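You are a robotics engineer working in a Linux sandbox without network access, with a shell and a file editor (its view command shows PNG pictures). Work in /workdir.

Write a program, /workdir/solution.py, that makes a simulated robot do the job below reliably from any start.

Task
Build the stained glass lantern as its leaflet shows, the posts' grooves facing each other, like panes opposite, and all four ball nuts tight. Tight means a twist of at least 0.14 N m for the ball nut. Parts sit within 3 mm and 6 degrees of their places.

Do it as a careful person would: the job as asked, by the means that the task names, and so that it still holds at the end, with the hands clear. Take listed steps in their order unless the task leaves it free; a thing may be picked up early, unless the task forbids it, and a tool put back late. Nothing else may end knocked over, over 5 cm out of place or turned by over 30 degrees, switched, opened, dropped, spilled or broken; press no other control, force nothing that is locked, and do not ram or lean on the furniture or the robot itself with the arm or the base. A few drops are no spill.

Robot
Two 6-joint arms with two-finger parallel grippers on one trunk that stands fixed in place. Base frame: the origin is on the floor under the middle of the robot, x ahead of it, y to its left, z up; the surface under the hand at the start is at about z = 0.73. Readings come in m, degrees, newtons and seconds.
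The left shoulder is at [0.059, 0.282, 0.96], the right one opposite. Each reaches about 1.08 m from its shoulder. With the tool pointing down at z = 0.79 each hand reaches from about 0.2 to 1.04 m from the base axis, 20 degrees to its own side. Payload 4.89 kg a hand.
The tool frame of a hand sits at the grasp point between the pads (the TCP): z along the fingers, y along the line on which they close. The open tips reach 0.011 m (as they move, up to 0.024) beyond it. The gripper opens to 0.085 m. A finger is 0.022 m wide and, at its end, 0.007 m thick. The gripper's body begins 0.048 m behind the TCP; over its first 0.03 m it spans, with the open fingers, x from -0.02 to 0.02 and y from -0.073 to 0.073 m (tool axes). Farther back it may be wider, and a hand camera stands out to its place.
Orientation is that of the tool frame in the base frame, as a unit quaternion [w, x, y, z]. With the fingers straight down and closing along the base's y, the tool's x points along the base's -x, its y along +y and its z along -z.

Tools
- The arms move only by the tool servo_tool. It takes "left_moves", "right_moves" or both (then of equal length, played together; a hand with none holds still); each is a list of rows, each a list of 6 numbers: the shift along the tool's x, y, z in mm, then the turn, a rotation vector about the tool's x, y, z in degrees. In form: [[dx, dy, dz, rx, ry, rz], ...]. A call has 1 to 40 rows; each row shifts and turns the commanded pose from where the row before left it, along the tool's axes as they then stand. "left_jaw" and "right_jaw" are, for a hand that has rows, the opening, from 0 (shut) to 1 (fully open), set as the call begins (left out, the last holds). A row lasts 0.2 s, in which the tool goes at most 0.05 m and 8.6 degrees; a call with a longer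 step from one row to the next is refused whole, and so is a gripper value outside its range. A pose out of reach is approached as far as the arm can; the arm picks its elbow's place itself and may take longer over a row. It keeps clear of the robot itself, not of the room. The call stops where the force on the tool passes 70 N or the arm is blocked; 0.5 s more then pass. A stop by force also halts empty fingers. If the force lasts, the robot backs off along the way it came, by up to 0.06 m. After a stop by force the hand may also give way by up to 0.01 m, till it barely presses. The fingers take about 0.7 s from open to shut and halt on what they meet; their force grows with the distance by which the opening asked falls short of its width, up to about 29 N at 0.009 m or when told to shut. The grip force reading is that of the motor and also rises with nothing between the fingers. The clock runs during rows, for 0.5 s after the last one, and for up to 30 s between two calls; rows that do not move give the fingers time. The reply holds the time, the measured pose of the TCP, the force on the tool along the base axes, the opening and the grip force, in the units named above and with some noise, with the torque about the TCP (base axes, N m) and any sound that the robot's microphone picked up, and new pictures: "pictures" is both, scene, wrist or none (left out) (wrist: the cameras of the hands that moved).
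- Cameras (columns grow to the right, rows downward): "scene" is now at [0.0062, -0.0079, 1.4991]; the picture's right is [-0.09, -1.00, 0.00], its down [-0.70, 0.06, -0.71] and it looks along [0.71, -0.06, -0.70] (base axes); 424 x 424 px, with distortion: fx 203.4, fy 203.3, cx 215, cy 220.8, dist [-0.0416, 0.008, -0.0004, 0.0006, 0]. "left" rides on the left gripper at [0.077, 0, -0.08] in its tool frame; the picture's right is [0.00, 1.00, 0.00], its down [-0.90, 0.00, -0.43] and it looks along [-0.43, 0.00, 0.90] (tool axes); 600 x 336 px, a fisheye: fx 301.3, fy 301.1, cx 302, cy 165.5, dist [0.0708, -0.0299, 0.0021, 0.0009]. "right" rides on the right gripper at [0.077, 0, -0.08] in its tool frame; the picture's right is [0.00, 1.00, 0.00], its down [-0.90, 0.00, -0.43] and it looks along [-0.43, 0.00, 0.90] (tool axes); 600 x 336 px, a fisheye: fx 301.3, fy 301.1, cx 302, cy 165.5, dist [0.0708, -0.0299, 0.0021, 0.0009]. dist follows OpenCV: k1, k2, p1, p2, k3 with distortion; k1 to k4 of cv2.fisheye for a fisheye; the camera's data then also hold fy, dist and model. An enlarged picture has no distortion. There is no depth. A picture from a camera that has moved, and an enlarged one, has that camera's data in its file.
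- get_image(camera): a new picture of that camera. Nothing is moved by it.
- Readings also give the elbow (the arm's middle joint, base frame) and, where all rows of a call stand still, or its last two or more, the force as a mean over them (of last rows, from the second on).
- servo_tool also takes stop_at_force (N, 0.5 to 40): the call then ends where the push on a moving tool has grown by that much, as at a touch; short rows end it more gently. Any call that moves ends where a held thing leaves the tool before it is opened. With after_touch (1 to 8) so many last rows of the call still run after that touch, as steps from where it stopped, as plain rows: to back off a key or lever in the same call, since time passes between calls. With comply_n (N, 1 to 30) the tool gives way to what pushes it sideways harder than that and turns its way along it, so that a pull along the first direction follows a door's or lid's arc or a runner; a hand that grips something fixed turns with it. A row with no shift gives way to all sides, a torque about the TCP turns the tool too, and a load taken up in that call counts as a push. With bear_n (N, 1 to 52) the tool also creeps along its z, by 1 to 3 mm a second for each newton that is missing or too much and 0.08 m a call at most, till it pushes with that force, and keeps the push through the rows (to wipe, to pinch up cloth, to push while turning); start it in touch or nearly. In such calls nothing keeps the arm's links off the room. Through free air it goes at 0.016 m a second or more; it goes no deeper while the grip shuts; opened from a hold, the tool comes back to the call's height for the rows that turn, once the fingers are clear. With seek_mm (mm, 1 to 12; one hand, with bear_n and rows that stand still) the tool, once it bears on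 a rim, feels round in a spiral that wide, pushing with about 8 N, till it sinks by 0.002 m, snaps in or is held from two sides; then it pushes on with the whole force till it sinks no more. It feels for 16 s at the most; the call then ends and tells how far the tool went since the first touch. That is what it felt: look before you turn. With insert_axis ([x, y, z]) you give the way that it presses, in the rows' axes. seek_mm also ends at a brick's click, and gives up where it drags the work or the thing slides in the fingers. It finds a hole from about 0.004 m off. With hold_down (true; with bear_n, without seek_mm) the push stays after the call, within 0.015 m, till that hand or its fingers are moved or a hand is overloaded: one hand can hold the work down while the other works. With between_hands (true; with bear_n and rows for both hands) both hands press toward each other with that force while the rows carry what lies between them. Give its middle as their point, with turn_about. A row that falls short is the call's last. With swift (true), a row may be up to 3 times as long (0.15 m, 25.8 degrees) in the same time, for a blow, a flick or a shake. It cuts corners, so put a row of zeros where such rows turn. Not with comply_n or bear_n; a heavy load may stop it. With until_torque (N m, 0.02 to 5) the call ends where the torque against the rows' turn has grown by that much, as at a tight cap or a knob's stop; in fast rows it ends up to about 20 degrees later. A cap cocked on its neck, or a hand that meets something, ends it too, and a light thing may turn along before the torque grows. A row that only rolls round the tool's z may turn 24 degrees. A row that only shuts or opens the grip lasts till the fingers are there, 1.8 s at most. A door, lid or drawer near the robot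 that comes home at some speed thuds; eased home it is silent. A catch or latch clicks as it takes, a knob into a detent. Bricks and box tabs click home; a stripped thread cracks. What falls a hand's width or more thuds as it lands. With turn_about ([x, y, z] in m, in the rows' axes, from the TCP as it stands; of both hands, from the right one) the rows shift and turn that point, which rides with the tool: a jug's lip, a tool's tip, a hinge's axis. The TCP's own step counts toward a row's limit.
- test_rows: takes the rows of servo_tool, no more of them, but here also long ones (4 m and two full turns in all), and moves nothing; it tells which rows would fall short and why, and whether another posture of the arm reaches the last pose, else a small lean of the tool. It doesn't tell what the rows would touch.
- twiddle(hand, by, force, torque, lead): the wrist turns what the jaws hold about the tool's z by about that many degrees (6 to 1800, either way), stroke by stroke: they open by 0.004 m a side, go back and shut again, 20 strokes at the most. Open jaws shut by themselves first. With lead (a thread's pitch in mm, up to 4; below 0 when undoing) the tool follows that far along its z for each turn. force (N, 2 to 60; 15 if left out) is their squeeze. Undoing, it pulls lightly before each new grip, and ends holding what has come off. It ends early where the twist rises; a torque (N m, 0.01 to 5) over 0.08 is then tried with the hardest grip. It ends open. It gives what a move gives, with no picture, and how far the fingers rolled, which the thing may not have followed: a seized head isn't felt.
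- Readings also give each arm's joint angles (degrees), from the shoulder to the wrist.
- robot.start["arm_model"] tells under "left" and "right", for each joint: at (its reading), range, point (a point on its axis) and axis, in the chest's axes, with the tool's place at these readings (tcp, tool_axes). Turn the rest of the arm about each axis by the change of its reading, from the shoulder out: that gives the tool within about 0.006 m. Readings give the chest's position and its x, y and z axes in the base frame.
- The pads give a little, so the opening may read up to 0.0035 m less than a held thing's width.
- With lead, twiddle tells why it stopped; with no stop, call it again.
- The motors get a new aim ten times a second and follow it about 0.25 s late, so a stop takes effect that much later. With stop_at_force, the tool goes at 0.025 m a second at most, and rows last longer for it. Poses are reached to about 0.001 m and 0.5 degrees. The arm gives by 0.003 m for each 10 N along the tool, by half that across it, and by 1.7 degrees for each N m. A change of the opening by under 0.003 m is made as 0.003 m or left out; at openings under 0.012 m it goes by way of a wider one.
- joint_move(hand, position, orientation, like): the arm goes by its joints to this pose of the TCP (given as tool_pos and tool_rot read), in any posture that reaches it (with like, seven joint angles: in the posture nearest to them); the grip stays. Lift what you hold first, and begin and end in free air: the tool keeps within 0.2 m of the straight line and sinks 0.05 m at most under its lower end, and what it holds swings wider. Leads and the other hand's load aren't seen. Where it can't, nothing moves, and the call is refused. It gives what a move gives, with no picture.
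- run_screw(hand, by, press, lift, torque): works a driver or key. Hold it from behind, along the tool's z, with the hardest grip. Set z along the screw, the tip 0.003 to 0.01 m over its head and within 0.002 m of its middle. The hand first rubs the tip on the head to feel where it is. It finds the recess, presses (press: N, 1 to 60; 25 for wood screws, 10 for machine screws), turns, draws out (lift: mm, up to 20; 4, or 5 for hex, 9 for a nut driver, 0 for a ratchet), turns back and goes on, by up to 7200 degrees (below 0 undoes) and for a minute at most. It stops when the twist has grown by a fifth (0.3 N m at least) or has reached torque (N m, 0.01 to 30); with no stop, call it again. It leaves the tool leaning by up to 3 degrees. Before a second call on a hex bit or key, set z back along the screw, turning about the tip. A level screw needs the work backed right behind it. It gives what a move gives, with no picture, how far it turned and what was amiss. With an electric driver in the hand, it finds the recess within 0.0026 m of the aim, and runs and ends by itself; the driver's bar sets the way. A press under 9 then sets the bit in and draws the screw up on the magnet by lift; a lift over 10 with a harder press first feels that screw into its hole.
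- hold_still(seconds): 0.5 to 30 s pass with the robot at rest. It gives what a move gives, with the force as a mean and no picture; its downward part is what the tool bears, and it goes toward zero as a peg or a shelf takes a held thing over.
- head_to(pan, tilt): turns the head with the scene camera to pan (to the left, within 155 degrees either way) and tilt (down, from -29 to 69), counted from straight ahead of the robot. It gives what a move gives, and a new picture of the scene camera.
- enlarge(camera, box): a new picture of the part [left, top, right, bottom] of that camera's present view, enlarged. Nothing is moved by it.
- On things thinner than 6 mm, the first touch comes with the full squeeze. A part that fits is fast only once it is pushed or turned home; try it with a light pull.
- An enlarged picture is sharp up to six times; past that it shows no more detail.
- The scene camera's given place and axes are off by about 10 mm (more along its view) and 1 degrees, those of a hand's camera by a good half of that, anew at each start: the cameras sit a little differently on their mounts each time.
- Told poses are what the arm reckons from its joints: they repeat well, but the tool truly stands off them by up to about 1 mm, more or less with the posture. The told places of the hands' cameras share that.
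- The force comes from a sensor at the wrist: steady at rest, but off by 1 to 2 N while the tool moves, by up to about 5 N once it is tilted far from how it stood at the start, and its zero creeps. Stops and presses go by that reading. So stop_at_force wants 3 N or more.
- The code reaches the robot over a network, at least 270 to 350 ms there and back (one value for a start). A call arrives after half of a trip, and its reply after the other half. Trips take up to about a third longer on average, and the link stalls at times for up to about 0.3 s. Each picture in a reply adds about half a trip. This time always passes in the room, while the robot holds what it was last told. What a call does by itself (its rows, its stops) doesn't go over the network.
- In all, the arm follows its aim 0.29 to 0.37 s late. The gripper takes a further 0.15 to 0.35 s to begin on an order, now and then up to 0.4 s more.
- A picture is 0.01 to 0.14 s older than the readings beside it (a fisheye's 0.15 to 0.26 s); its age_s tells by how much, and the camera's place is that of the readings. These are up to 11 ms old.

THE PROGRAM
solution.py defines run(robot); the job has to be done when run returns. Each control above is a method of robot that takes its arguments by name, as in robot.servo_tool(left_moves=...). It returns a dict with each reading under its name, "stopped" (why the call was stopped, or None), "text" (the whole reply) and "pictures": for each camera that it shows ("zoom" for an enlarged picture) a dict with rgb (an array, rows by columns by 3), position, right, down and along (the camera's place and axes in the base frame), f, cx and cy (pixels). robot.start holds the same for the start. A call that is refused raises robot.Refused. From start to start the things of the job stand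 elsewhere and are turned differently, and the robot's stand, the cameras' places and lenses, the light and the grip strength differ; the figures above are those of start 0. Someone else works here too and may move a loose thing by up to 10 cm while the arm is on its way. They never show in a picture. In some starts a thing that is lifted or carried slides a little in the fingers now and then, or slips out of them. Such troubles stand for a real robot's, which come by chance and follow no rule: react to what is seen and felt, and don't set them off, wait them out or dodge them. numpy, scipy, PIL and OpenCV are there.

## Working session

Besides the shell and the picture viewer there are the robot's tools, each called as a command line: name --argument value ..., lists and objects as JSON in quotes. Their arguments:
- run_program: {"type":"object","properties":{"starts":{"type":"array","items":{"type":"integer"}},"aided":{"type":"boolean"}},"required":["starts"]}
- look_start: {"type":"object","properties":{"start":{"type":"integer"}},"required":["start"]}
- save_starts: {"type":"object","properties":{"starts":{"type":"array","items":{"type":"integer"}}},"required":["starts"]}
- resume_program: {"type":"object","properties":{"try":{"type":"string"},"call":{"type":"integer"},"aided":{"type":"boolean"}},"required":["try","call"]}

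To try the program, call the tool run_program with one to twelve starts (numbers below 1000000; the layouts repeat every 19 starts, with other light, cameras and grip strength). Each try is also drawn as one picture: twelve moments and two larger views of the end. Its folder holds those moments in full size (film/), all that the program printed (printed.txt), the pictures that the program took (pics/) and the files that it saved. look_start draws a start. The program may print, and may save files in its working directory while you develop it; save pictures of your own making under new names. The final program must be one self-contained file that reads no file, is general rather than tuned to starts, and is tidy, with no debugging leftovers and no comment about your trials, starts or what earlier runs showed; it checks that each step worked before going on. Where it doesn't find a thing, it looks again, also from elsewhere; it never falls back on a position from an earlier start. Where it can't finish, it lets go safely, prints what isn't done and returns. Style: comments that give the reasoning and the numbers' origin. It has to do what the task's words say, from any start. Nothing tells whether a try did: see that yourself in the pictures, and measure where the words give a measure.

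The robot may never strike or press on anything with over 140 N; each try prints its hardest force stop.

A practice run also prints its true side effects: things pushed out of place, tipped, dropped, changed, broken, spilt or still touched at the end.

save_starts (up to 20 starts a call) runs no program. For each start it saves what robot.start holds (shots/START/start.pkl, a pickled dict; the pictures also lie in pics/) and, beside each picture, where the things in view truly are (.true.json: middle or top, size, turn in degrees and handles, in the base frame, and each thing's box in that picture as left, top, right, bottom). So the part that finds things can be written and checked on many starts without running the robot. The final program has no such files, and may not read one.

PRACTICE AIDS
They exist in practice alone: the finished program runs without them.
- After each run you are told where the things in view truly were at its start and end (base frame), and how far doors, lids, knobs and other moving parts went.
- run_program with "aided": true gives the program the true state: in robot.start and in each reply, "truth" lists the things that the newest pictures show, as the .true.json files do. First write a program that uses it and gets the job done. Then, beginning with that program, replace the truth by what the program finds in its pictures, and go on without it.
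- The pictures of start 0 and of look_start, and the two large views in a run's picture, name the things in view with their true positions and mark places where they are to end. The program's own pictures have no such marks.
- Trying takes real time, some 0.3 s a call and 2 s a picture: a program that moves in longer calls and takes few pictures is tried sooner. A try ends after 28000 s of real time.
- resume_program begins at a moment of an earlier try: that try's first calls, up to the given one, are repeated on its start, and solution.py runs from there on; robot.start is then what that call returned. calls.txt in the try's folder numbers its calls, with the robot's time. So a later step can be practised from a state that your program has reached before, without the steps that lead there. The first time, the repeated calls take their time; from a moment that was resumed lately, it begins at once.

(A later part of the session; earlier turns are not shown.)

```bash
cd /workdir; cat src/e_hand.py
```

```text
class Hand:
    """One arm with its gripper and camera: readings, pictures and checked moves."""

    def __init__(self, robot, side, room):
        self.robot, self.side, self.room = robot, side, room
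        self.arm = Arm(side, robot.start)
        self.lens = {k: v for k, v in robot.start['pictures'][side].items() if k != 'rgb'}
        self.mount = MOUNT
        self.wood = None                    # the table's colour in this camera
        self.table = TABLE                  # the table's height as this arm reckons
        self.carry()
        self.slips = []                     # for each picture, how the camera's told pose stood off the readings
        self.parking = hand_pose((320, -self.arm.sign * 340, 1100), 0)
        self.other = None
        self.read(robot.start)
        self.stand_by()

    def read(self, reply):
        w, x, y, z = reply[self.side + '_tool_rot']
        self.pose = pose(np.array(reply[self.side + '_tool_pos']) * 1000, Rotation.from_quat([x, y, z, w]).as_matrix())
        self.force = np.array(reply[self.side + '_force'], float)
        self.torque = np.array(reply[self.side + '_ft_torque'], float)
        self.opening = reply[self.side + '_grip_width'] * 1000
        self.stopped, self.text = reply['stopped'], reply['text']

    def carry(self, part=None):
        """Notes what the hand holds, in the tool frame: as balls to keep clear, and as a shape that blocks the view."""
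        self.load = moved_balls(part.held, part.kind.balls) if part else np.zeros((0, 4))
        self.carried = part.kind.bulk.placed(part.held) if part else NOTHING

    # ---- plain moves

    def play(self, poses, opening=None, **options):
        """Runs through these tool poses, one row each; returns why it stopped, or None.
        Rows count from the commanded pose, which lies within a millimetre of the measured one."""
        if opening is not None:
            options[self.side + '_jaw'] = float(np.clip(opening / 85, 0, 1))
        steps = [inv(a) @ b for a, b in zip([self.pose] + poses, poses)]
        rows = [np.round([*at(s), *rotvec(s)], 4).tolist() for s in steps]
        for first in range(0, len(rows), 40):
            self.read(self.robot.servo_tool(**{self.side + '_moves': rows[first:first + 40]}, **options))
            if len(self.load) and 'left the tool' in (self.stopped or ''):
                raise Lost('it slipped out of the fingers')
            if self.stopped:
                break
        return self.stopped

    def line(self, goal, step=35.0, turn=7.0, rest=0, **options):
        return self.play(between(self.pose, goal, step, turn) + [goal] * rest, **options)

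    def rest(self, rows=3, **options):
        return self.play([self.pose] * rows, **options)

    def move(self, way, step=15.0, **options):
        return self.line(shift(*way) @ self.pose, step, **options)

    def settle(self, goal, point=(0, 0, 0), within=0.3, tries=10):
        """Brings a point that rides with the tool to its place; across the tool it counts most.
        The joints stick and then overshoot by some 0.3 mm, so small misses are corrected only in part."""
        for _ in range(tries):
            miss, twist = apply(goal, point) - apply(self.pose, point), rotvec(goal @ inv(self.pose))
            if norm(miss @ goal[:3, :3] * [1, 1, 0.4]) < within and norm(twist) < 0.45:
                break
            pivot = shift(*apply(self.pose, point))
            step = np.r_[miss * max(0.55, 1 - 0.35 / max(norm(miss), 0.1)), twist * (0.8 if norm(twist) > 0.35 else 0)]
            if self.line(pivot @ nudge(step) @ inv(pivot) @ self.pose, 10, rest=2):
                break

    # ---- planned moves

    def stand_by(self, T=None):
        """Notes where this arm waits, for the other one to keep clear of it."""
        T = self.pose if T is None else T
        self.waiting = np.vstack([moved_balls(T, hand_balls(85)), self.arm.balls(self.arm.joints(T))])

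    def clearance(self, T, opening=None, without=(), load=None):
        """The least gap of hand, load and arm at this tool pose; far below zero if it is out of reach."""
        q = self.arm.joints(T)
        if not self.arm.allowed(q):
            return -1e3
        own = moved_balls(T, hand_balls(round(self.opening if opening is None else opening)))
        load = moved_balls(T, self.load if load is None else load)
        links = self.arm.balls(q)
        # The links' places are known less well than the fingers', and the other arm's least.
        return min(self.room.gaps(np.vstack([own, load]), without).min(), self.room.gaps(links).min() - 10,
                   ball_gap(np.vstack([own[-8:], load]), links[:6]),
                   ball_gap(np.vstack([own[-8:], load, links]), self.other.waiting) - 25)

    def sweep(self, start, goal):
        """Poses on a straight way, along which the last joint turns evenly and so stays within its range."""
        rolls = [self.arm.joints(T) for T in (start, goal)]
        if any(q is None for q in rolls):
            return None
        axis = np.cross(start[:3, 2], goal[:3, 2])
        swing = unit(axis) * np.degrees(np.arctan2(norm(axis), start[:3, 2] @ goal[:3, 2]))
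        change = rolls[1] - rolls[0]
        count = int(max(norm(at(goal) - at(start)) / 35, (norm(swing) + abs(change[5]) + abs(change[0])) / 8)) + 1
        poses = []
        for k in np.arange(1, count) / count:
            q = self.arm.joints(pose(at(start) * (1 - k) + at(goal) * k, rot(swing * k) @ start[:3, :3]))
            if q is None:
                return None
            poses.append(self.arm.chain(np.r_[q[:5], rolls[0][5] + change[5] * k])[0])
        return poses + [goal]

    def raised(self, T, height):
        """This pose lifted to a height, and drawn toward the shoulder if the arm needs that."""
        T = shift(z=max(height - T[2, 3], 0)) @ T
        for _ in range(30):
            if self.arm.allowed(self.arm.joints(T), 3):
                break
            T = shift(*unit((self.arm.foot - at(T)) * [1, 1, 0]) * 10) @ T
        return T

    def gap(self, T, opening):
        """The clearance while the fingers go to an opening: as they shut, they grow narrower but reach farther."""
        return min(self.clearance(T, o) for o in {round(self.opening), round(self.opening if opening is None else opening)})

    def route(self, goal, opening=None, margin=15.0):
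        """A clear way to the goal: straight, over the top, or by way of the open space before the robot."""
        start = self.pose
        ends = [min(self.gap(T, opening), margin) - 1 for T in (start, goal)]
        if ends[1] < -1:
            return None
        options = [[]]
        for hub in (False, True):
            for height in (850, 900, 950, 1000, 1050, 1100):
                middle = (480, -self.arm.sign * 170, height)
                options.append([self.raised(start, height), *[pose(middle, T) for T in (start, goal) if hub],
                                self.raised(goal, height)])
        for stops in options:
            legs = [self.sweep(a, b) for a, b in zip([start] + stops, stops + [goal])
                    if not np.allclose(a, b, atol=1e-4)]
            if any(leg is None for leg in legs):
                continue
            poses = [start]
            for T in sum(legs, []):
                poses += between(poses[-1], T, 45, 8.4)
            # Over its ends the way may be as tight as they are; it has to open out from there.
            if all(self.gap(T, opening) >= min(margin, *(gap + 0.1 * norm((at(T) - at(end))[:2])
                                                         for gap, end in zip(ends, (start, goal))))
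                   for a, b in zip(poses, poses[1:]) for T in between(a, b, 18, 8.5)):
                return poses[1:] or [goal]
        return None

    def travel(self, goal, opening=None, rest=2):
        opening = None if len(self.load) else opening
        poses = self.route(goal, opening)
        if poses is None:
            self.rise_clear()
            poses = self.route(goal, opening)
        if poses is None:
            raise Trouble(f'the {self.side} hand has no clear way')
        # Where the way is tight the hand goes by feel: at speed it cuts corners and would not stop in time.
        tight = [min(self.gap(T, opening) for T in between(a, b, 18, 8.5)) < 10 for a, b in zip([self.pose] + poses, poses)]
        for by_feel, rows in groupby(zip(tight, poses), lambda row: row[0]):
            leg = [T for _, T in rows]
            log(' tight leg', len(leg), pp(leg[-1])) if by_feel else None
            if self.play(leg + leg[-1:] * rest, opening, **{'stop_at_force': 12} if by_feel else {}):
                raise Trouble(f'the {self.side} hand was stopped on its way: {self.stopped}')

    def rise_clear(self):
        """Goes straight up, by feel, for as long as the hand or its load seem to be in touch with something."""
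        for _ in range(5):
            if (self.clearance(self.pose) > 1 or not self.arm.allowed(self.arm.joints(shift(z=30) @ self.pose))
                    or self.move((0, 0, 30), 5, rest=2, stop_at_force=12)):
                break

    def effort(self, T):
        """A rough count of the rows that it takes to get to a pose."""
        here, there = self.arm.joints(self.pose), self.arm.joints(T)
        return norm(at(T) - at(self.pose)) / 35 + np.abs(there - here)[3:].sum() / 8

    def park(self):
        """Draws the hand back over the near edge of the table, out of the other arm's way."""
        self.travel(self.parking, 85)
        self.stand_by()

    # ---- looking

    def viewpoint(self, target, distance, yaw, slant):
        """Tool pose from which the camera sees the target in the free part of its picture, 18 degrees
        from the fingers' direction, along a line that is slant degrees off the vertical."""
        T = hand_pose((0, 0, 0), yaw, 18 - slant)
        return pose(target - apply(T, at(self.mount) + rot(Y * -18) @ Z * distance), T)

    def yaw(self):
        return heading(-self.pose[:3, 0])

    def look(self, target, distance, yaw, slant, opening, through=None, taken=()):
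        """Goes to a free viewpoint as near to the wish as can be. With through (names that do not count)
        nothing may stand in the line of sight; taken are camera poses from which the view has to differ."""
        options = sorted(((abs(turn) / 30 + abs(tip) / 12 + far * 8, distance * (1 + far), yaw + turn, slant + tip)
                          for turn in range(-180, 180, 20) for tip in (0, -12, 12, -24, 24) for far in (0, 0.25, 0.6)))
        for _, *view in options:
            T = self.viewpoint(target, *view)
            ray = at(T @ self.mount) - target
            sight = np.array([(*(target + unit(ray) * d), 9) for d in range(22, 200, 12)])
            if (any(unit(ray) @ unit(at(camera) - target) > np.cos(np.radians(20)) for camera in taken)
                    or through is not None and self.room.gaps(sight, through + ('tray', 'rack')).min() < 0):
                continue
            if self.clearance(T, max(opening, self.opening)) > 18 and self.route(T, opening):
                return self.travel(T, opening, 3)
        raise Blind(f'the {self.side} hand has no place to look from')

    def box_round(self, points, margin=1.15):
        """The box of the fisheye picture that holds these points; no enlargement is sharp past six times."""
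        seen = apply(inv(self.pose @ self.mount), np.reshape(points, (-1, 3)))
        radius = np.hypot(seen[:, 0], seen[:, 1])
        angle = np.arctan2(radius, seen[:, 2])
        bent = angle * np.polyval(np.r_[self.lens['dist'][::-1], 1], angle ** 2)
        uv = seen[:, :2] * (self.lens['f'] * bent / np.maximum(radius, 1e-6))[:, None] + [self.lens['cx'], self.lens['cy']]
        half = np.clip(np.ptp(uv, axis=0).max() / 2 * margin, 50, 168)
        middle = np.clip((uv.min(0) + uv.max(0)) / 2, half, np.array([600, 336]) - half)
        return [int(round(v)) for v in (*(middle - half), *(middle + half))]

    def picture(self, box):
        picture = Picture(self.robot.enlarge(camera=self.side, box=box)['pictures']['zoom'], self)
        # The camera's told pose is finer than the readings but stands off them: by a nearly fixed amount,
        # and by a shift that turns with the tool if its told place on the hand is not the usual one.
        tool = picture.tool
        self.slips.append((tool[:3, :3], at(tool) - at(self.pose), rotvec(tool @ inv(self.pose))))
        axes, shifts, twists = (np.array(column) for column in zip(*self.slips))
        A = (axes - axes.mean(0)).reshape(-1, 3)
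        riding = axes @ np.linalg.solve(A.T @ A + 0.01 * np.eye(3), A.T @ shifts.ravel())
        picture.tool = pose(at(tool) - riding[-1] - np.median((shifts - riding)[-9:], axis=0),
                            rot(-np.median(twists[-9:], axis=0)) @ tool[:3, :3])
        return picture

    def picture_of(self, points, margin=1.15):
        return self.picture(self.box_round(points, margin))
```

```bash
cd /workdir; cat src/g_kinds.py
```

```text
# ---------------------------------------------------------------- the parts, and how to hold them

# The pose is the tool's, in the part's frame. Fingers that stop short of it by spare still get a hold.
Grasp = namedtuple('Grasp', 'pose width cost spare', defaults=(0, 4))


def round_boxes(radius, height):
    """Three boxes that together hold a cylinder closely."""
    return [(-a * radius, a * radius, -b * radius, b * radius, 0, height) for a, b in ((1, 0.45), (0.8, 0.8), (0.45, 1))]


def diameters(height, width, depth, step=15):
    return [(Z * height, rot(Z * yaw) @ Y, width, depth) for yaw in range(0, 180, step)]


class Kind:
    """What is known of one kind of part.

    boxes: its bulk. skin: the part of its surface that shows the colour by which it is found.
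    pinches: (middle, axis, width, depth): where the fingers can shut on it, and how far past that middle
    their tips may go. Those at the first one's height serve to build it in, with the tips at the height tips.
    rocks: from this tilt it falls back upright; that is well short of where its weight stands over its edge.
    lies: the other tilts at which it can be laid down.
    """

    def __init__(self, shape, boxes, pinches, tips, rocks=0, skin=None, gap=14.0, middle=None, lies=(90, 180)):
        self.shape, self.boxes, self.pinches, self.skin, self.gap = shape, boxes, pinches, skin or shape, gap
        self.rocks, self.tilts = rocks, [*range(0, rocks + 1, 8), *lies]
        self.middle = Z * (middle or (self.skin.vertices[:, 2].max() + self.skin.vertices[:, 2].min()) / 2)
        self.grasps = [Grasp(hand_pose((*place[:2], tips + tip_z(width)), heading(axis) + turn), width)
                       for place, axis, width, _ in pinches if place[2] == pinches[0][0][2] for turn in (-90, 90)]
        self.balls = np.vstack([self.fill(np.reshape(b, (3, 2))) for b in boxes])
        self.bulk = join(box(*b).blind() for b in boxes)

    @staticmethod
    def fill(bounds):
        radius = min(np.ptp(bounds, axis=1).min() / 2, 10)
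        lines = [np.linspace(a + radius, b - radius, int((b - a - 2 * radius) / 16 + 1.99)) for a, b in bounds]
        return np.array([(x, y, z, radius) for x in lines[0] for y in lines[1] for z in lines[2]])

    def wide(self, width):
        return min(width + self.gap, 85)


KINDS = {
    # The base is only slid, by the square part of a rod.
    'base': Kind(BASE, [(-66, 66, -66, 66, 0, PLATE)]
                 + [(x * ROD_AT - 3.5, x * ROD_AT + 3.5, y * ROD_AT - 3.5, y * ROD_AT + 3.5, 0, ROD_TOP) for x, y in CORNERS],
                 [(np.array([x * ROD_AT, y * ROD_AT, 115]), axis, 6.9, 12) for x, y in CORNERS for axis in (X, Y)], 103),
    # The tips have to end above the ring that takes the dish, and above the dish that takes the light.
    'dish': Kind(DISH, round_boxes(23, 11.3), diameters(5.6, 46.2, 12), 4.5, 72),
    'light': Kind(LIGHT, round_boxes(19, 16), diameters(7.2, 38.2, 12), 7.5, 64, lathe([(19.1, 14.5), (0, 14.5)])),
    'post': Kind(POST, [(-10, 10, -10, 10, 0, POST_H)], diameters(POST_H - 16, 20, 9, 90), POST_H - 27, gap=10, lies=[90]),
    # A pane that lies flat can only be taken by its edges; one that stands on a long edge, only by its faces.
    'pane': Kind(PANE, [(-PANE_W / 2, PANE_W / 2, -2, 2, 0, PANE_H)],
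                 [(np.array([x, 0, z]), Y, PANE_T, 12) for x, z in ((0, PANE_H - 16), (0, 16), (-22, PANE_H / 2), (22, PANE_H / 2))]
                 + [(Z * z, X, PANE_W, 4) for z in (20, PANE_H / 2, PANE_H - 20)],
                 PANE_H - 28, rocks=-1, lies=[90]),
    'frame': Kind(FRAME, [(-59, 59, -59, -31, 0, FRAME_H), (-59, 59, 31, 59, 0, FRAME_H), (-59, -31, -31, 31, 0, FRAME_H),
                          (31, 59, -31, 31, 0, FRAME_H)],
                  [(45 * s * axis + 4 * Z, axis, 28, 4) for axis in (X, Y) for s in (-1, 1)], 0.8, 48),
    # A nut that has rolled against something can still be taken by its ends.
    'nut': Kind(NUT, round_boxes(10, 12) + [(-6, 6, -6, 6, 12, 25)], diameters(7, 20, 9, 10) + [(Z * 12.5, Z, 25, 9)],
                2.0, 32, middle=8),
    'roof': Kind(ROOF, [(-35, 35, -35, 35, 0, 12), (-22, 22, -22, 22, 12, 24), (-10, 10, -10, 10, 24, 52)],
                 diameters(46, 17.9, 9) + diameters(7.3, 70.1, 7, 90), 37, 48, lathe([(31, 8.7), (8, 32)], 4)),
}


class Part:
    def __init__(self, kind, name):
        self.type, self.kind, self.name = kind, KINDS[kind], name
        self.pose = None        # where it is, or was last seen
        self.lost = False       # it has left the fingers, and has not been looked for since
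        self.astray = False     # it has fallen or was moved, so it may lie in any way
        self.leans = False      # it was spotted in a pose that may be none of the usual ones
        self.tried = []         # places where it seemed to lie, since it was last measured
        self.missed = []        # tool poses at which the fingers did not get hold of it
        self.held = None        # its pose in the tool frame, while it is in a hand
        self.taken = None       # the same, as it was when the fingers shut or when it last slid
        self.width = None       # of the pinch in which it is held
        self.seat = None        # its pose in the frame of the base, once it is built in
        self.slot = None        # of a pane, its pose on the board
        self.colours = None     # of a pane, as it stood there

    def grasp(self):
        return Grasp(inv(self.held), self.width)

    def outline(self, T=None, margin=0.0):
        """Corners of its boxes in the base frame."""
        corners = [(x, y, z) for b in np.array(self.kind.boxes) + margin * np.array([-1, 1] * 3)
                   for x in b[:2] for y in b[2:4] for z in b[4:]]
        return apply(self.pose if T is None else T, corners)


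def levelled(T, kind, axis=None):
    """The pose turned about the part's middle till one of its axes, the steepest if none is named, is vertical."""
    up = max([*T[:3, :3].T, *-T[:3, :3].T], key=lambda a: a[2]) if axis is None else T[:3, :3] @ axis
    R = rot(unit(np.cross(up, Z)) * np.degrees(np.arccos(min(up[2], 1)))) @ T[:3, :3]
    return pose(apply(T, kind.middle) - R @ kind.middle, R)


def overturned(T, kind):
    return T @ shift(z=kind.shape.vertices[:, 2].max()) @ spin(X, 180)


def lowest(T, balls):
    return (apply(T, balls[:, :3])[:, 2] - balls[:, 3]).min()


def by_its_top(grasp):
    """Whether this is how a pane is held to be built in."""
    return grasp.width == PANE_T and grasp.pose[2, 2] < -0.7


def landings(kind, grasp):
    """(tilt, pose over a table at z = 0) in which a part that is held like this can be set down, the best first.
    Those past kind.rocks leave it lying."""
    balls = moved_balls(grasp.pose, hand_balls(round(grasp.width)))
    fingers = balls[:, 3] < 4
    body = np.vstack([np.c_[kind.shape.vertices, np.zeros(len(kind.shape.vertices))], balls[fingers]])
    rest = np.vstack([balls[~fingers], moved_balls(grasp.pose, np.array([(0, 0, -Arm.HAND, 76)]))])
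    if grasp.width == PANE_T:               # leaned over so far, a pane falls flat
        options = [(90, spin(X, 50) @ hand_pose((0, 0, 0), 0) @ inv(grasp.pose))] * int(not by_its_top(grasp))
    elif abs(grasp.pose[2, 1]) > 0.5:       # held by its ends
        options = [(90, hand_pose((0, 0, 0), 0) @ inv(grasp.pose))]
    else:
        options = [(tilt, spin(grasp.pose[:3, 1], sign * tilt)) for tilt in kind.tilts for sign in (1, -1)[:1 + (0 < tilt < 180)]]
    for tilt, T in options:
        T = shift(z=0.7 - lowest(T, body)) @ T
        if lowest(T, rest) > 3 and (T @ grasp.pose)[2, 2] < -0.05:
            yield tilt, T


def leaning_grasps(part):
    """Grasps of a part however it lies, with the hand at any lean. The finger tips go as low as the ground
    lets them or, at a cost, stay higher to clear a board's edge."""
    ground = apply(part.pose, part.kind.shape.vertices)[:, 2].min() + (-0.3 if part.type == 'pane' else 0.7)
    for place, axis, width, depth in part.kind.pinches:
        middle, axis = apply(part.pose, place), part.pose[:3, :3] @ axis
        deep = width == PANE_T and middle[2] < apply(part.pose, part.kind.middle)[2] + 12
        for y in (axis, -axis) if abs(axis[2]) < (0.7 if width == PANE_T else 0.5) and not deep else ():
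            x = unit(np.cross(Z, y))
            for lean in (-33, -22, -11, 0, 11, 22, 33, 45):
                # The more the hand leans, the nearer the lower corner of its pads comes to the middle.
                side, down = np.sign(lean) * PAD, np.cross(x, y)
                T = (pose(middle, np.c_[x, y, down]) @ shift(-side * (1 - abs(lean) / 45), 0, depth)
                     @ spin(Y, lean) @ shift(side, 0, -tip_z(width)))
                rise = max(ground - min(lowest(T, hand_balls(round(w))) for w in (width, part.kind.wide(width))), 0) / -down[2]
                for back in [rise] + [depth - left for left in (3, 1) if depth - left > rise + 1]:
                    if back < depth - 0.5:
                        yield Grasp(inv(part.pose) @ shift(*-back * down) @ T, width,
                                    abs(lean) / 12 + 8 * abs(y[2]) + 3 * max(back - depth + 4, 0), min(depth - back + 0.5, 5))


# ---------------------------------------------------------------- measuring a part in close pictures

def in_colour(picture, material):
    """The picture with nothing in it but how much each pixel looks like the material."""
    out = copy(picture)
    out.plain = True
    out.logs = np.dstack([cv2.GaussianBlur(MATERIALS[material](*cv2.split(against_table(picture))), (0, 0), 2)] * 3)
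    return out


def agreement(picture, shape):
    """For a picture from in_colour: its share inside the shape's outline less that in a band round it."""
    mask = silhouette(picture, apply(inv(picture.camera), shape.vertices), shape.faces)
    side = int(np.sqrt(mask.sum()) / 6) * 2 + 1
    free = silhouette(picture, apply(inv(picture.hand.mount), picture.own.vertices), picture.own.faces) == 0
    inside, band = free & (mask > 0), free & (cv2.dilate(mask, np.ones((side, side), np.uint8)) > mask)
    share = picture.logs[::2, ::2, 0]
    return float(share[inside].mean() - share[band].mean()) if inside.any() and band.any() else 0.0


def crossing(pictures, points):
    """The point nearest to the rays from each camera through its point."""
    across = [np.eye(3) - np.outer(*[unit(point - at(p.camera))] * 2) for p, point in zip(pictures, points)]
    return np.linalg.lstsq(sum(across), sum(A @ point for A, point in zip(across, points)), rcond=None)[0]


def attitudes(part, yaw):
    """The ways in which a small part may lie: flat, or tilted on a board's edge; a nut mostly on its side."""
    tilts = {'nut': [(90, 20), (110, 20), (68, 30), (20, 60), (180, 360)], 'frame': [(10, 90)]}.get(part.type, [(18, 45)])
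    if part.astray and part.type != 'nut':
        tilts += [(8, 90), (35, 30), (55, 30)] + [(tilt, 20) for tilt in (90, 115, 140) if part.type in ('dish', 'light', 'roof')]
    level = rot(Z * yaw) @ (rot(Y * 90) @ rot(Z * 90) if part.type in ('post', 'pane') else np.eye(3))
    return [level] + [rot(rot(Z * (yaw + way)) @ Y * tilt) @ level for tilt, step in tilts for way in range(0, 360, step)]


def measure_small(part, pictures, others, room):
    """Pose of a low part from pictures that show it near where it is expected, and how sure that is."""
    material, heights, pattern, size, yaws = LOOKS[part.type]
    near, kind, spots, reach = apply(part.pose, part.kind.middle), part.kind, [], 40 if part.astray else 22
    for picture in pictures:
        view = Overview([picture], near, size + reach, 1.0)
        found = [s for s in view.spots(material, [near[2] - TABLE], pattern, size, yaws, 0.3) if norm(s[1:3] - near[:2]) < reach]
        if not found:
            return part.pose, 0.0
        spots.append(found[:3])

    def doubt(pair):
        """Where two alike lie side by side, both pictures have to mean the same one."""
        return 0.1 * norm(np.subtract(*pair)[1:3]) + sum(0.02 * norm(s[1:3] - near[:2]) - s[0] for s in pair)
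    pair = min(product(*spots), key=doubt)
    middle = crossing(pictures, [np.r_[s[1:3], near[2]] for s in pair])
    middle[2] = np.clip(middle[2], TABLE, near[2] + 2 * reach - 32)
    plain = [in_colour(p, material) for p in pictures]

    def score(T):
        return min(agreement(p, kind.skin.placed(T)) for p in plain)

    def either_way(T):
        return [T] + [overturned(T, kind)] * (part.type == 'dish' and part.astray)

    def afloat(T):
        """What to take off for a pose in which the part would hang in the air or sink into something."""
        gap = room.gaps(np.c_[apply(T, kind.shape.vertices), np.zeros(len(kind.shape.vertices))], (part.name,)).min()
        return 0.02 * np.clip(abs(gap) - 2, 0, 8)
    guesses = [pose(middle - R @ kind.middle, R) for R in attitudes(part, pair[1][3])]
    level, guesses = guesses[0], sorted(guesses, key=score, reverse=True)[:6]
    if part.type == 'nut':          # its outline is much the same end for end
        guesses += [T @ shift(z=19) @ spin(X, 180) for T in guesses[:2]]
    fits = [fit_pose(plain, kind.skin, T, (3, 3, 4, 10, 10, 10), (24, 12, 6), shift(*middle), others, 8)[0] for T in guesses]
    if part.type == 'nut':          # polished brass has many edges of its own, so its colour counts as much
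        fits = [fit_pose(pictures, NUT, T, (1, 1, 1, 3, 3, 3), (6, 4, 3), shift(*middle), others, 4) for T in fits]
        fits = [(T, (quality + score(T)) / 2) for T, quality in fits]
    else:
        guesses = [U for T in sorted(fits, key=score)[-3:] + [level] for U in either_way(T)]
        fits = [fit_pose(pictures, kind.shape, T, (2, 2, 3, 6, 6, 4), (16, 8, 4, 3), shift(*middle), others) for T in guesses]
    T, quality = max(fits, key=lambda r: r[1] - afloat(r[0]))
    if part.type == 'nut':
        return levelled(T, kind) if tilt_of(T) < 8 else T, quality
    # What lies nearly flat most likely lies quite flat, on the table or on a board. A round part's outline hardly tells its tilt.
    levels = [levelled(T, kind)] if np.abs(T[2, :3]).max() > 0.985 else []
    levels += either_way(shift(*apply(T, kind.middle) - kind.middle)) if part.type in ('dish', 'light') else []
    table, free = pictures[0].hand.table, 0.05 if part.type == 'pane' else 1
    # A pane's leads look a little short, which a fit would make up for by sinking it into the table.
    fits = [f for f in fits if not levels or apply(f[0], kind.shape.vertices)[:, 2].min() > table - 2]
    for level, ground in product(levels, (table, table + BOARD)):
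        guess = shift(z=ground - apply(level, kind.shape.vertices)[:, 2].min()) @ level
        T, quality = fit_pose(pictures, kind.shape, guess, (2, 2, 0.7 * free, 0.3 * free, 0.3 * free, 2), (16, 8, 4, 3),
                              shift(*middle), others)
        fits.append((T, quality * 1.08))
    T, quality = max(fits, key=lambda r: r[1] - afloat(r[0]))
    if part.type == 'dish' and abs(T[2, 2]) > 0.5:      # only the edge of its hollow tells which way up it lies
        T = T if T[2, 2] > 0 else overturned(T, kind)
        if part.astray and max(fit_pose([p], HOLLOW, T, [0.3] * 6, (3, 3))[1] for p in pictures) < 0.35:
            T = overturned(T, kind)
    return T, quality


def groove_turns(pictures, T, others):
    """For each quarter turn of a standing post, how well the pictures show the edges of its grooves there."""
    ends = np.abs(POST.vertices[POST.edges[:, :2]])
    grooves = Shape(POST.vertices, POST.faces,
                    POST.edges[((ends[..., :2].min(2) < 3) & (ends[..., :2].max(2) > 5)).all(1) & (ends[..., 2].max(1) > 1)])
    return np.array([[fit_pose([p], grooves, T @ spin(Z, yaw), (0.3, 0.3, 0.5, 0.01, 0.01, 0.5), (4, 3), others=others, spacing=3)[1]
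                      for p in pictures] for yaw in range(0, 360, 90)]).mean(1)


def measure_post(part, pictures, others):
    """A standing post: first as a plain bar, then which way its grooves face."""
    bar = lathe([(10, 0), (10, POST_H), (0, POST_H)], 4) + lathe([(3.85, POST_H - 0.1), (3.85, POST_H)], 4)
    guess = part.pose
    if part.astray:
        plain = [in_colour(p, 'beech') for p in pictures]
        guess = max((flat((*at(part.pose)[:2] + (x, y), pictures[0].hand.table + z), yaw)
                     for x in range(-14, 15, 4) for y in range(-14, 15, 4) for z in (0, BOARD) for yaw in range(0, 90, 18)),
                    key=lambda T: sum(agreement(p, bar.placed(T)) for p in plain))
    T = max((fit_pose(pictures, bar, shift(x, y) @ guess, (3, 3, 1, 0.3, 0.3, 5), (24, 12, 6), others=others, spacing=8)
             for x, y in product((0, -4, 4), repeat=2)), key=lambda r: r[1])[0]
    T = T @ spin(Z, 90 * groove_turns(pictures, T, others).argmax())
    return fit_pose(pictures, POST, T, (0.5, 0.5, 1, 0.3, 0.3, 1), (6, 4, 3), others=others)


def measure_pane(part, pictures, others):
    """A pane in its slot, where it leans to one side or the other. One that fell may stand on the rails against its neighbour."""
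    def best(guesses):
        return max((fit_pose(pictures, PANE, part.pose @ T, (3, 3, 1, 2, 0.3, 2), (20, 10, 5, 3), part.pose, others)
                    for T in guesses), key=lambda r: r[1])
    found = best(shift(x, y) @ spin(X, lean) for lean in (-2, 2) for x in (-3, 3) for y in (-5, 0, 5))
    if found[1] > 0.65:
        return found
    return max(found, best(shift(0, y, z) @ spin(X, lean) for lean in (-26, -18, -10, 0, 10, 18, 26)
                           for y in (-10, -3, 3, 10) for z in (0, 14)), key=lambda r: r[1])


def colours(part, pictures, others):
    """The tints of a pane's glass, with NaN where no picture shows it well."""
    face, out = apply(part.pose, GLASS.reshape(-1, 3)), np.full((GLASS.size // 3, 2), np.nan)
    for picture in pictures:
        if abs(unit(at(picture.camera) - face.mean(0)) @ part.pose[:3, 1]) > 0.12:
            view = inv(picture.camera)
            uv = picture.project(face)
            seen = picture.holds(uv) & ~hidden(apply(view, face), (picture.cover() + others).placed(view))
            out[seen] = against_table(picture)[tuple(uv[seen, ::-1].astype(int).T)][:, :2]
    return out.reshape(*GLASS.shape[:2], 2)


def markings(part, lot):
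    """Points on a part, the materials that it shows, and for each point the number of its material."""
    if part.colours is not None:
        strong = np.nan_to_num(np.linalg.norm(part.colours, axis=2)) > 0.35       # ivory is too much like the table
        tones, labels = kmeans2(part.colours[strong], 4, minit='++', seed=0)
        return GLASS[strong], [lambda a, b, l, t=t: ramp(np.hypot(a - t[0], b - t[1]) / norm(t), 0.7, 0.35) for t in tones], labels
    skin, material = part.kind.skin, LOOKS[part.type][0]
    if part.type == 'light':        # on its side it shows its tin
        skin, material = skin + lathe([(19.1, 0), (19.1, 14.5)]), 'grey'
    quads = skin.vertices[skin.faces]
    areas = np.linalg.norm(np.cross(quads[:, 2] - quads[:, 0], quads[:, 3] - quads[:, 1]), axis=1)
    points = lot.dirichlet([0.6] * 4, (80, 1)) @ lot.choice(quads, 80, p=areas / areas.sum())
    return points[:, 0], [MATERIALS[material]], np.zeros(80, int)


def free_depths(picture, room, alike):
    """For every fourth pixel: how far from the camera a thing can be and still be told from what is known.
    It has to stand 30 mm before the things named in alike, which have its colours."""
    rows, columns = np.indices(picture.rgb[::4, ::4].shape[:2]) * 4 + 1.5
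    rays = np.dstack([(np.dstack([columns, rows]) - picture.middle) / picture.f, np.ones(rows.shape)])
    depths = 2e3 * (1 - silhouette(picture, apply(inv(picture.hand.mount), picture.own.vertices), picture.own.faces)[::2, ::2])
    for name, boxes in room.things.items():
        for T, half in boxes:
            camera = inv(T) @ picture.camera
            walls = (np.array([-half, half])[:, None, None] - at(camera)) / (rays @ camera[:3, :3].T + 1e-9)
            first, last = walls.min(0).max(2), walls.max(0).min(2)
            depths = np.where((0 < first) & (first < last), np.minimum(depths, first - 30 * (name in alike)), depths)
    return depths


def likely_poses(part, pictures, depths, near, lot):
    """(pose, score) of the ways near a place in which a part's surface falls on its colours in all pictures, the best first.
    It may lean or hang in any way, so many poses are drawn by lot, and the best climb on by random steps."""
    points, materials, labels = markings(part, lot)
    points = points - part.kind.middle
    shares = [[material(*cv2.split(tint[::2, ::2])) for material in materials] for tint in map(against_table, pictures)]

    def blurred(width):
        return [np.array([cv2.GaussianBlur(m, (0, 0), width) for m in share]) for share in shares]

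    def score(places, labels):
        """A point that a picture cannot show counts a quarter."""
        total = 0
        for picture, share, depth in zip(pictures, maps, depths):
            seen = apply(inv(picture.camera), places.reshape(-1, 3))
            uv = picture.pixels(seen)
            u, v = np.clip(uv.T / 2, 0, len(share[0]) - 1).astype(int).reshape(2, *places.shape[:-1])
            shown = picture.holds(uv).reshape(u.shape) & (seen[:, 2].reshape(u.shape) < depth[v // 2, u // 2])
            total = total + np.where(shown, share[labels, v, u], 0.25).mean(-1)
        return total / len(pictures)

    def scores(middles, turns):
        return score(middles[..., None, :] + points @ turns.swapaxes(-1, -2), labels)

    def random_turns(spread, *count):
        return Rotation.from_rotvec(lot.normal(0, spread, (np.prod(count), 3)), degrees=True).as_matrix().reshape(*count, 3, 3)
    maps, cloud = blurred(3), near + lot.uniform((-190, -190, 0), (190, 190, 200), (400000, 3))
    seeds = np.array([cloud[np.argsort(-score(cloud[:, None], k))[:400]] for k in range(len(materials))])
    anchors, turns = lot.integers(len(points), size=40000), random_turns(360, 40000)
    middles = seeds[labels[anchors], lot.integers(400, size=40000)] - (turns @ points[anchors, :, None])[..., 0]
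    reached = scores(middles, turns)
    for step, keep in ((8, 250), (5, 120), (3, 60), (1.5, 40), (0.8, 30)):
        best = np.argsort(-reached)[:keep]
        maps, middles, turns = blurred(step / 2 + 0.5), middles[best], turns[best]
        for _ in range(6):
            tried = (middles[:, None] + lot.normal(0, step / 2, (keep, 20, 3)), random_turns(step, keep, 20) @ turns[:, None])
            tried[0][:, 0], tried[1][:, 0] = middles, turns
            found = scores(*tried)
            middles, turns, reached = (t[np.arange(keep), found.argmax(1)] for t in (*tried, found))
    return [(pose(middles[k] - turns[k] @ part.kind.middle, turns[k]), reached[k]) for k in np.argsort(-reached)]


def measure_leaning(part, pictures, near, room, others):
    """Pose of a part that may lie in any way, and how sure that is. The colours propose poses and the edges decide."""
    lot, middle, guesses, fits = np.random.default_rng(0), part.kind.middle, [], []
    family = next((kin for kin in (('post', 'frame'), ('nut', 'dish')) if part.type in kin), part.type)
    depths = [free_depths(p, room, [name for name in room.things if name.startswith(family)]) for p in pictures]
    for T, share in likely_poses(part, pictures, depths, near, lot):
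        if share > 0.4 and all(norm(apply(T, middle) - apply(U, middle)) > 12 for U, _ in guesses):
            guesses.append((T, share))
    for (T, share), n in product(guesses[:3], range(12)):
        # The colours hardly tell how a post is rolled.
        T = T @ shift(*middle) @ nudge(lot.normal(0, 3.5 * (n > 0), 6)) @ spin(Z, 30 * n * (part.type == 'post')) @ shift(*-middle)
        T, quality = fit_pose(pictures, part.kind.shape, T, [5] * 6, (24, 12, 6, 3), shift(*apply(T, middle)), others, 8, spare=1)
        # It has to rest on something, and cannot stand in it.
        if -4 < room.gaps(moved_balls(T, part.kind.balls)).min() < 8:
            fits.append((T, quality, share))
    return max(fits, key=lambda f: f[1] + f[2], default=(None, 0))[:2]


def follow(part, picture, guess, spread, axes=None, others=None):
    """Pose of a part near a guess from one picture, and how sure that is."""
    picture = copy(picture)
    picture.plain = part.type == 'nut'
    return fit_pose([picture], part.kind.shape, guess, spread, (20, 10, 5, 3), axes, others)


def lead_end(along, across, step):
    """For a patch in which a lead runs down the rows, from its two slopes: how much each spot looks like the
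    middle of the lead's round end. Its sides have to lead up to there unbroken, and not go on."""
    def edges(slope, places):
        strength = np.linalg.norm(slope, axis=2)
        kernel = np.zeros((2 * int(12 / step) + 1, 2 * int(r / step + 1) + 1), np.float32)
        kernel[tuple((np.round(np.array(places) / step).astype(int) + np.array(kernel.shape) // 2).T)] = 1
        return cv2.filter2D(strength / (strength + 0.15), -1, kernel / kernel.sum())
    r = PANE_T / 2
    inside, beyond = np.arange(-12, 0, step), np.arange(r, 2 * r, step)
    cap = [edges(along * c + across * s, [(r * c, r * s)]) for c, s in (rot(Z * a)[:2, 0] for a in range(-50, 51, 25))]
    return (np.mean(cap, axis=0) + edges(across, [(a, b) for a in inside for b in (-r, r)])
            - edges(across, [(a, b) for a in beyond for b in (-r, r)]) - 2 * edges(along, [(a, 0) for a in inside]))


def measure_edge_on(part, picture):
    """A pane that is held by its faces is only a line to the camera. Three marks on that line tell how it has
    slid and turned: its two ends, and the glint on the top corner, 1.4 mm short of that corner's middle."""
    r, step = PANE_T / 2, 0.2
    corners = apply(part.taken, [(s * (PANE_W / 2 - r), 0, z) for s in (-1, 1) for z in (r, PANE_H - r)])
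    steps, sides, pads = np.arange(-34, 16, step), np.arange(-4, 4.1, step), shift(z=tip_z(PANE_T) - 6)
    slopes, offsets, margins = [], [], []
    for which, sign, glint in ((X + Z, 1, False), (X - Z, 1, True), (-X - Z, -1, False)):
        corner = max(corners, key=lambda c: c @ which)
        way = sign * unit(np.cross(Y, corner - at(picture.hand.mount)))
        uv = picture.project(apply(picture.tool, corner + steps[:, None, None] * way + sides[:, None] * Y))
        patch = cv2.remap(picture.logs, *uv.T.reshape(2, len(steps), -1).astype(np.float32), cv2.INTER_LINEAR,
                          borderMode=cv2.BORDER_REPLICATE)
        along, across = np.gradient(patch, step, axis=(0, 1))
        if glint:
            score = cv2.blur(-along[..., 2], (9, 5))[:, np.abs(sides) < 0.7].max(1)
        else:
            score = lead_end(along, across, step)[:, np.abs(sides) < 1.5].max(1)
        score[steps < (-22 if sign < 0 else -12)] = -1
        best = steps[score.argmax()]
        margins.append(score.max() - score[np.abs(steps - best) > 2.5].max())
        offsets.append(best - (1.4 if glint else 0.3))
        slopes.append((way[0], way[2], np.radians(way @ np.cross(Y, corner - at(pads)))))
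    # Each mark is good to 0.3 mm and the pose at the grasp to 1 mm and 1 degree, unless the pane has slid out.
    J = np.array(slopes)
    for slide in (1, 10):
        x, z, turn = np.linalg.solve(J.T @ J + np.diag([0.3, 0.3 / slide, 0.3]) ** 2, J.T @ offsets)
        if z < 2:
            break
    pads = picture.tool @ pads
    T = pads @ shift(x, 0, z) @ spin(Y, turn) @ inv(pads) @ picture.tool @ part.taken
    return inv(picture.tool) @ follow(part, picture, T, (0, 0.5, 0, 0.2, 0, 0.4), pads)[0], min(margins[0], margins[2]) + 0.1


def measure_held(part, picture):
    """Pose of a part in the tool frame. Between the flat pads it can only slide along x and z and turn about y."""
    if part.width == PANE_T:
        return measure_edge_on(part, picture)

    def attempt(x, z, turn, spread):
        return follow(part, picture, pads @ shift(x, 0, z) @ spin(Y, turn) @ inv(pads) @ picture.tool @ part.taken, spread, pads)
    pads = picture.tool @ shift(z=tip_z(part.width) - 6)
    may_turn = part.type != 'nut'           # its outline hardly shows a turn, and its glints feign one
    T, quality = attempt(0, 0, 0, (1, 0.7, 0.7, 0.3, 0.5 + 0.5 * may_turn, 0.4))
    if quality < 0.75:
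        slid = max((attempt(x, z, turn, (3, 0.7, 3, 0.5, 0.5 + 4.5 * may_turn, 0.7))
                    for x in (-4, 0, 4) for z in (0, 5) for turn in {-8 * may_turn, 0, 8 * may_turn}), key=lambda r: r[1])
        if slid[1] > max(quality + 0.1, 0.5):
            T, quality = slid
            part.taken = inv(picture.tool) @ T
    return inv(picture.tool) @ T, quality
```

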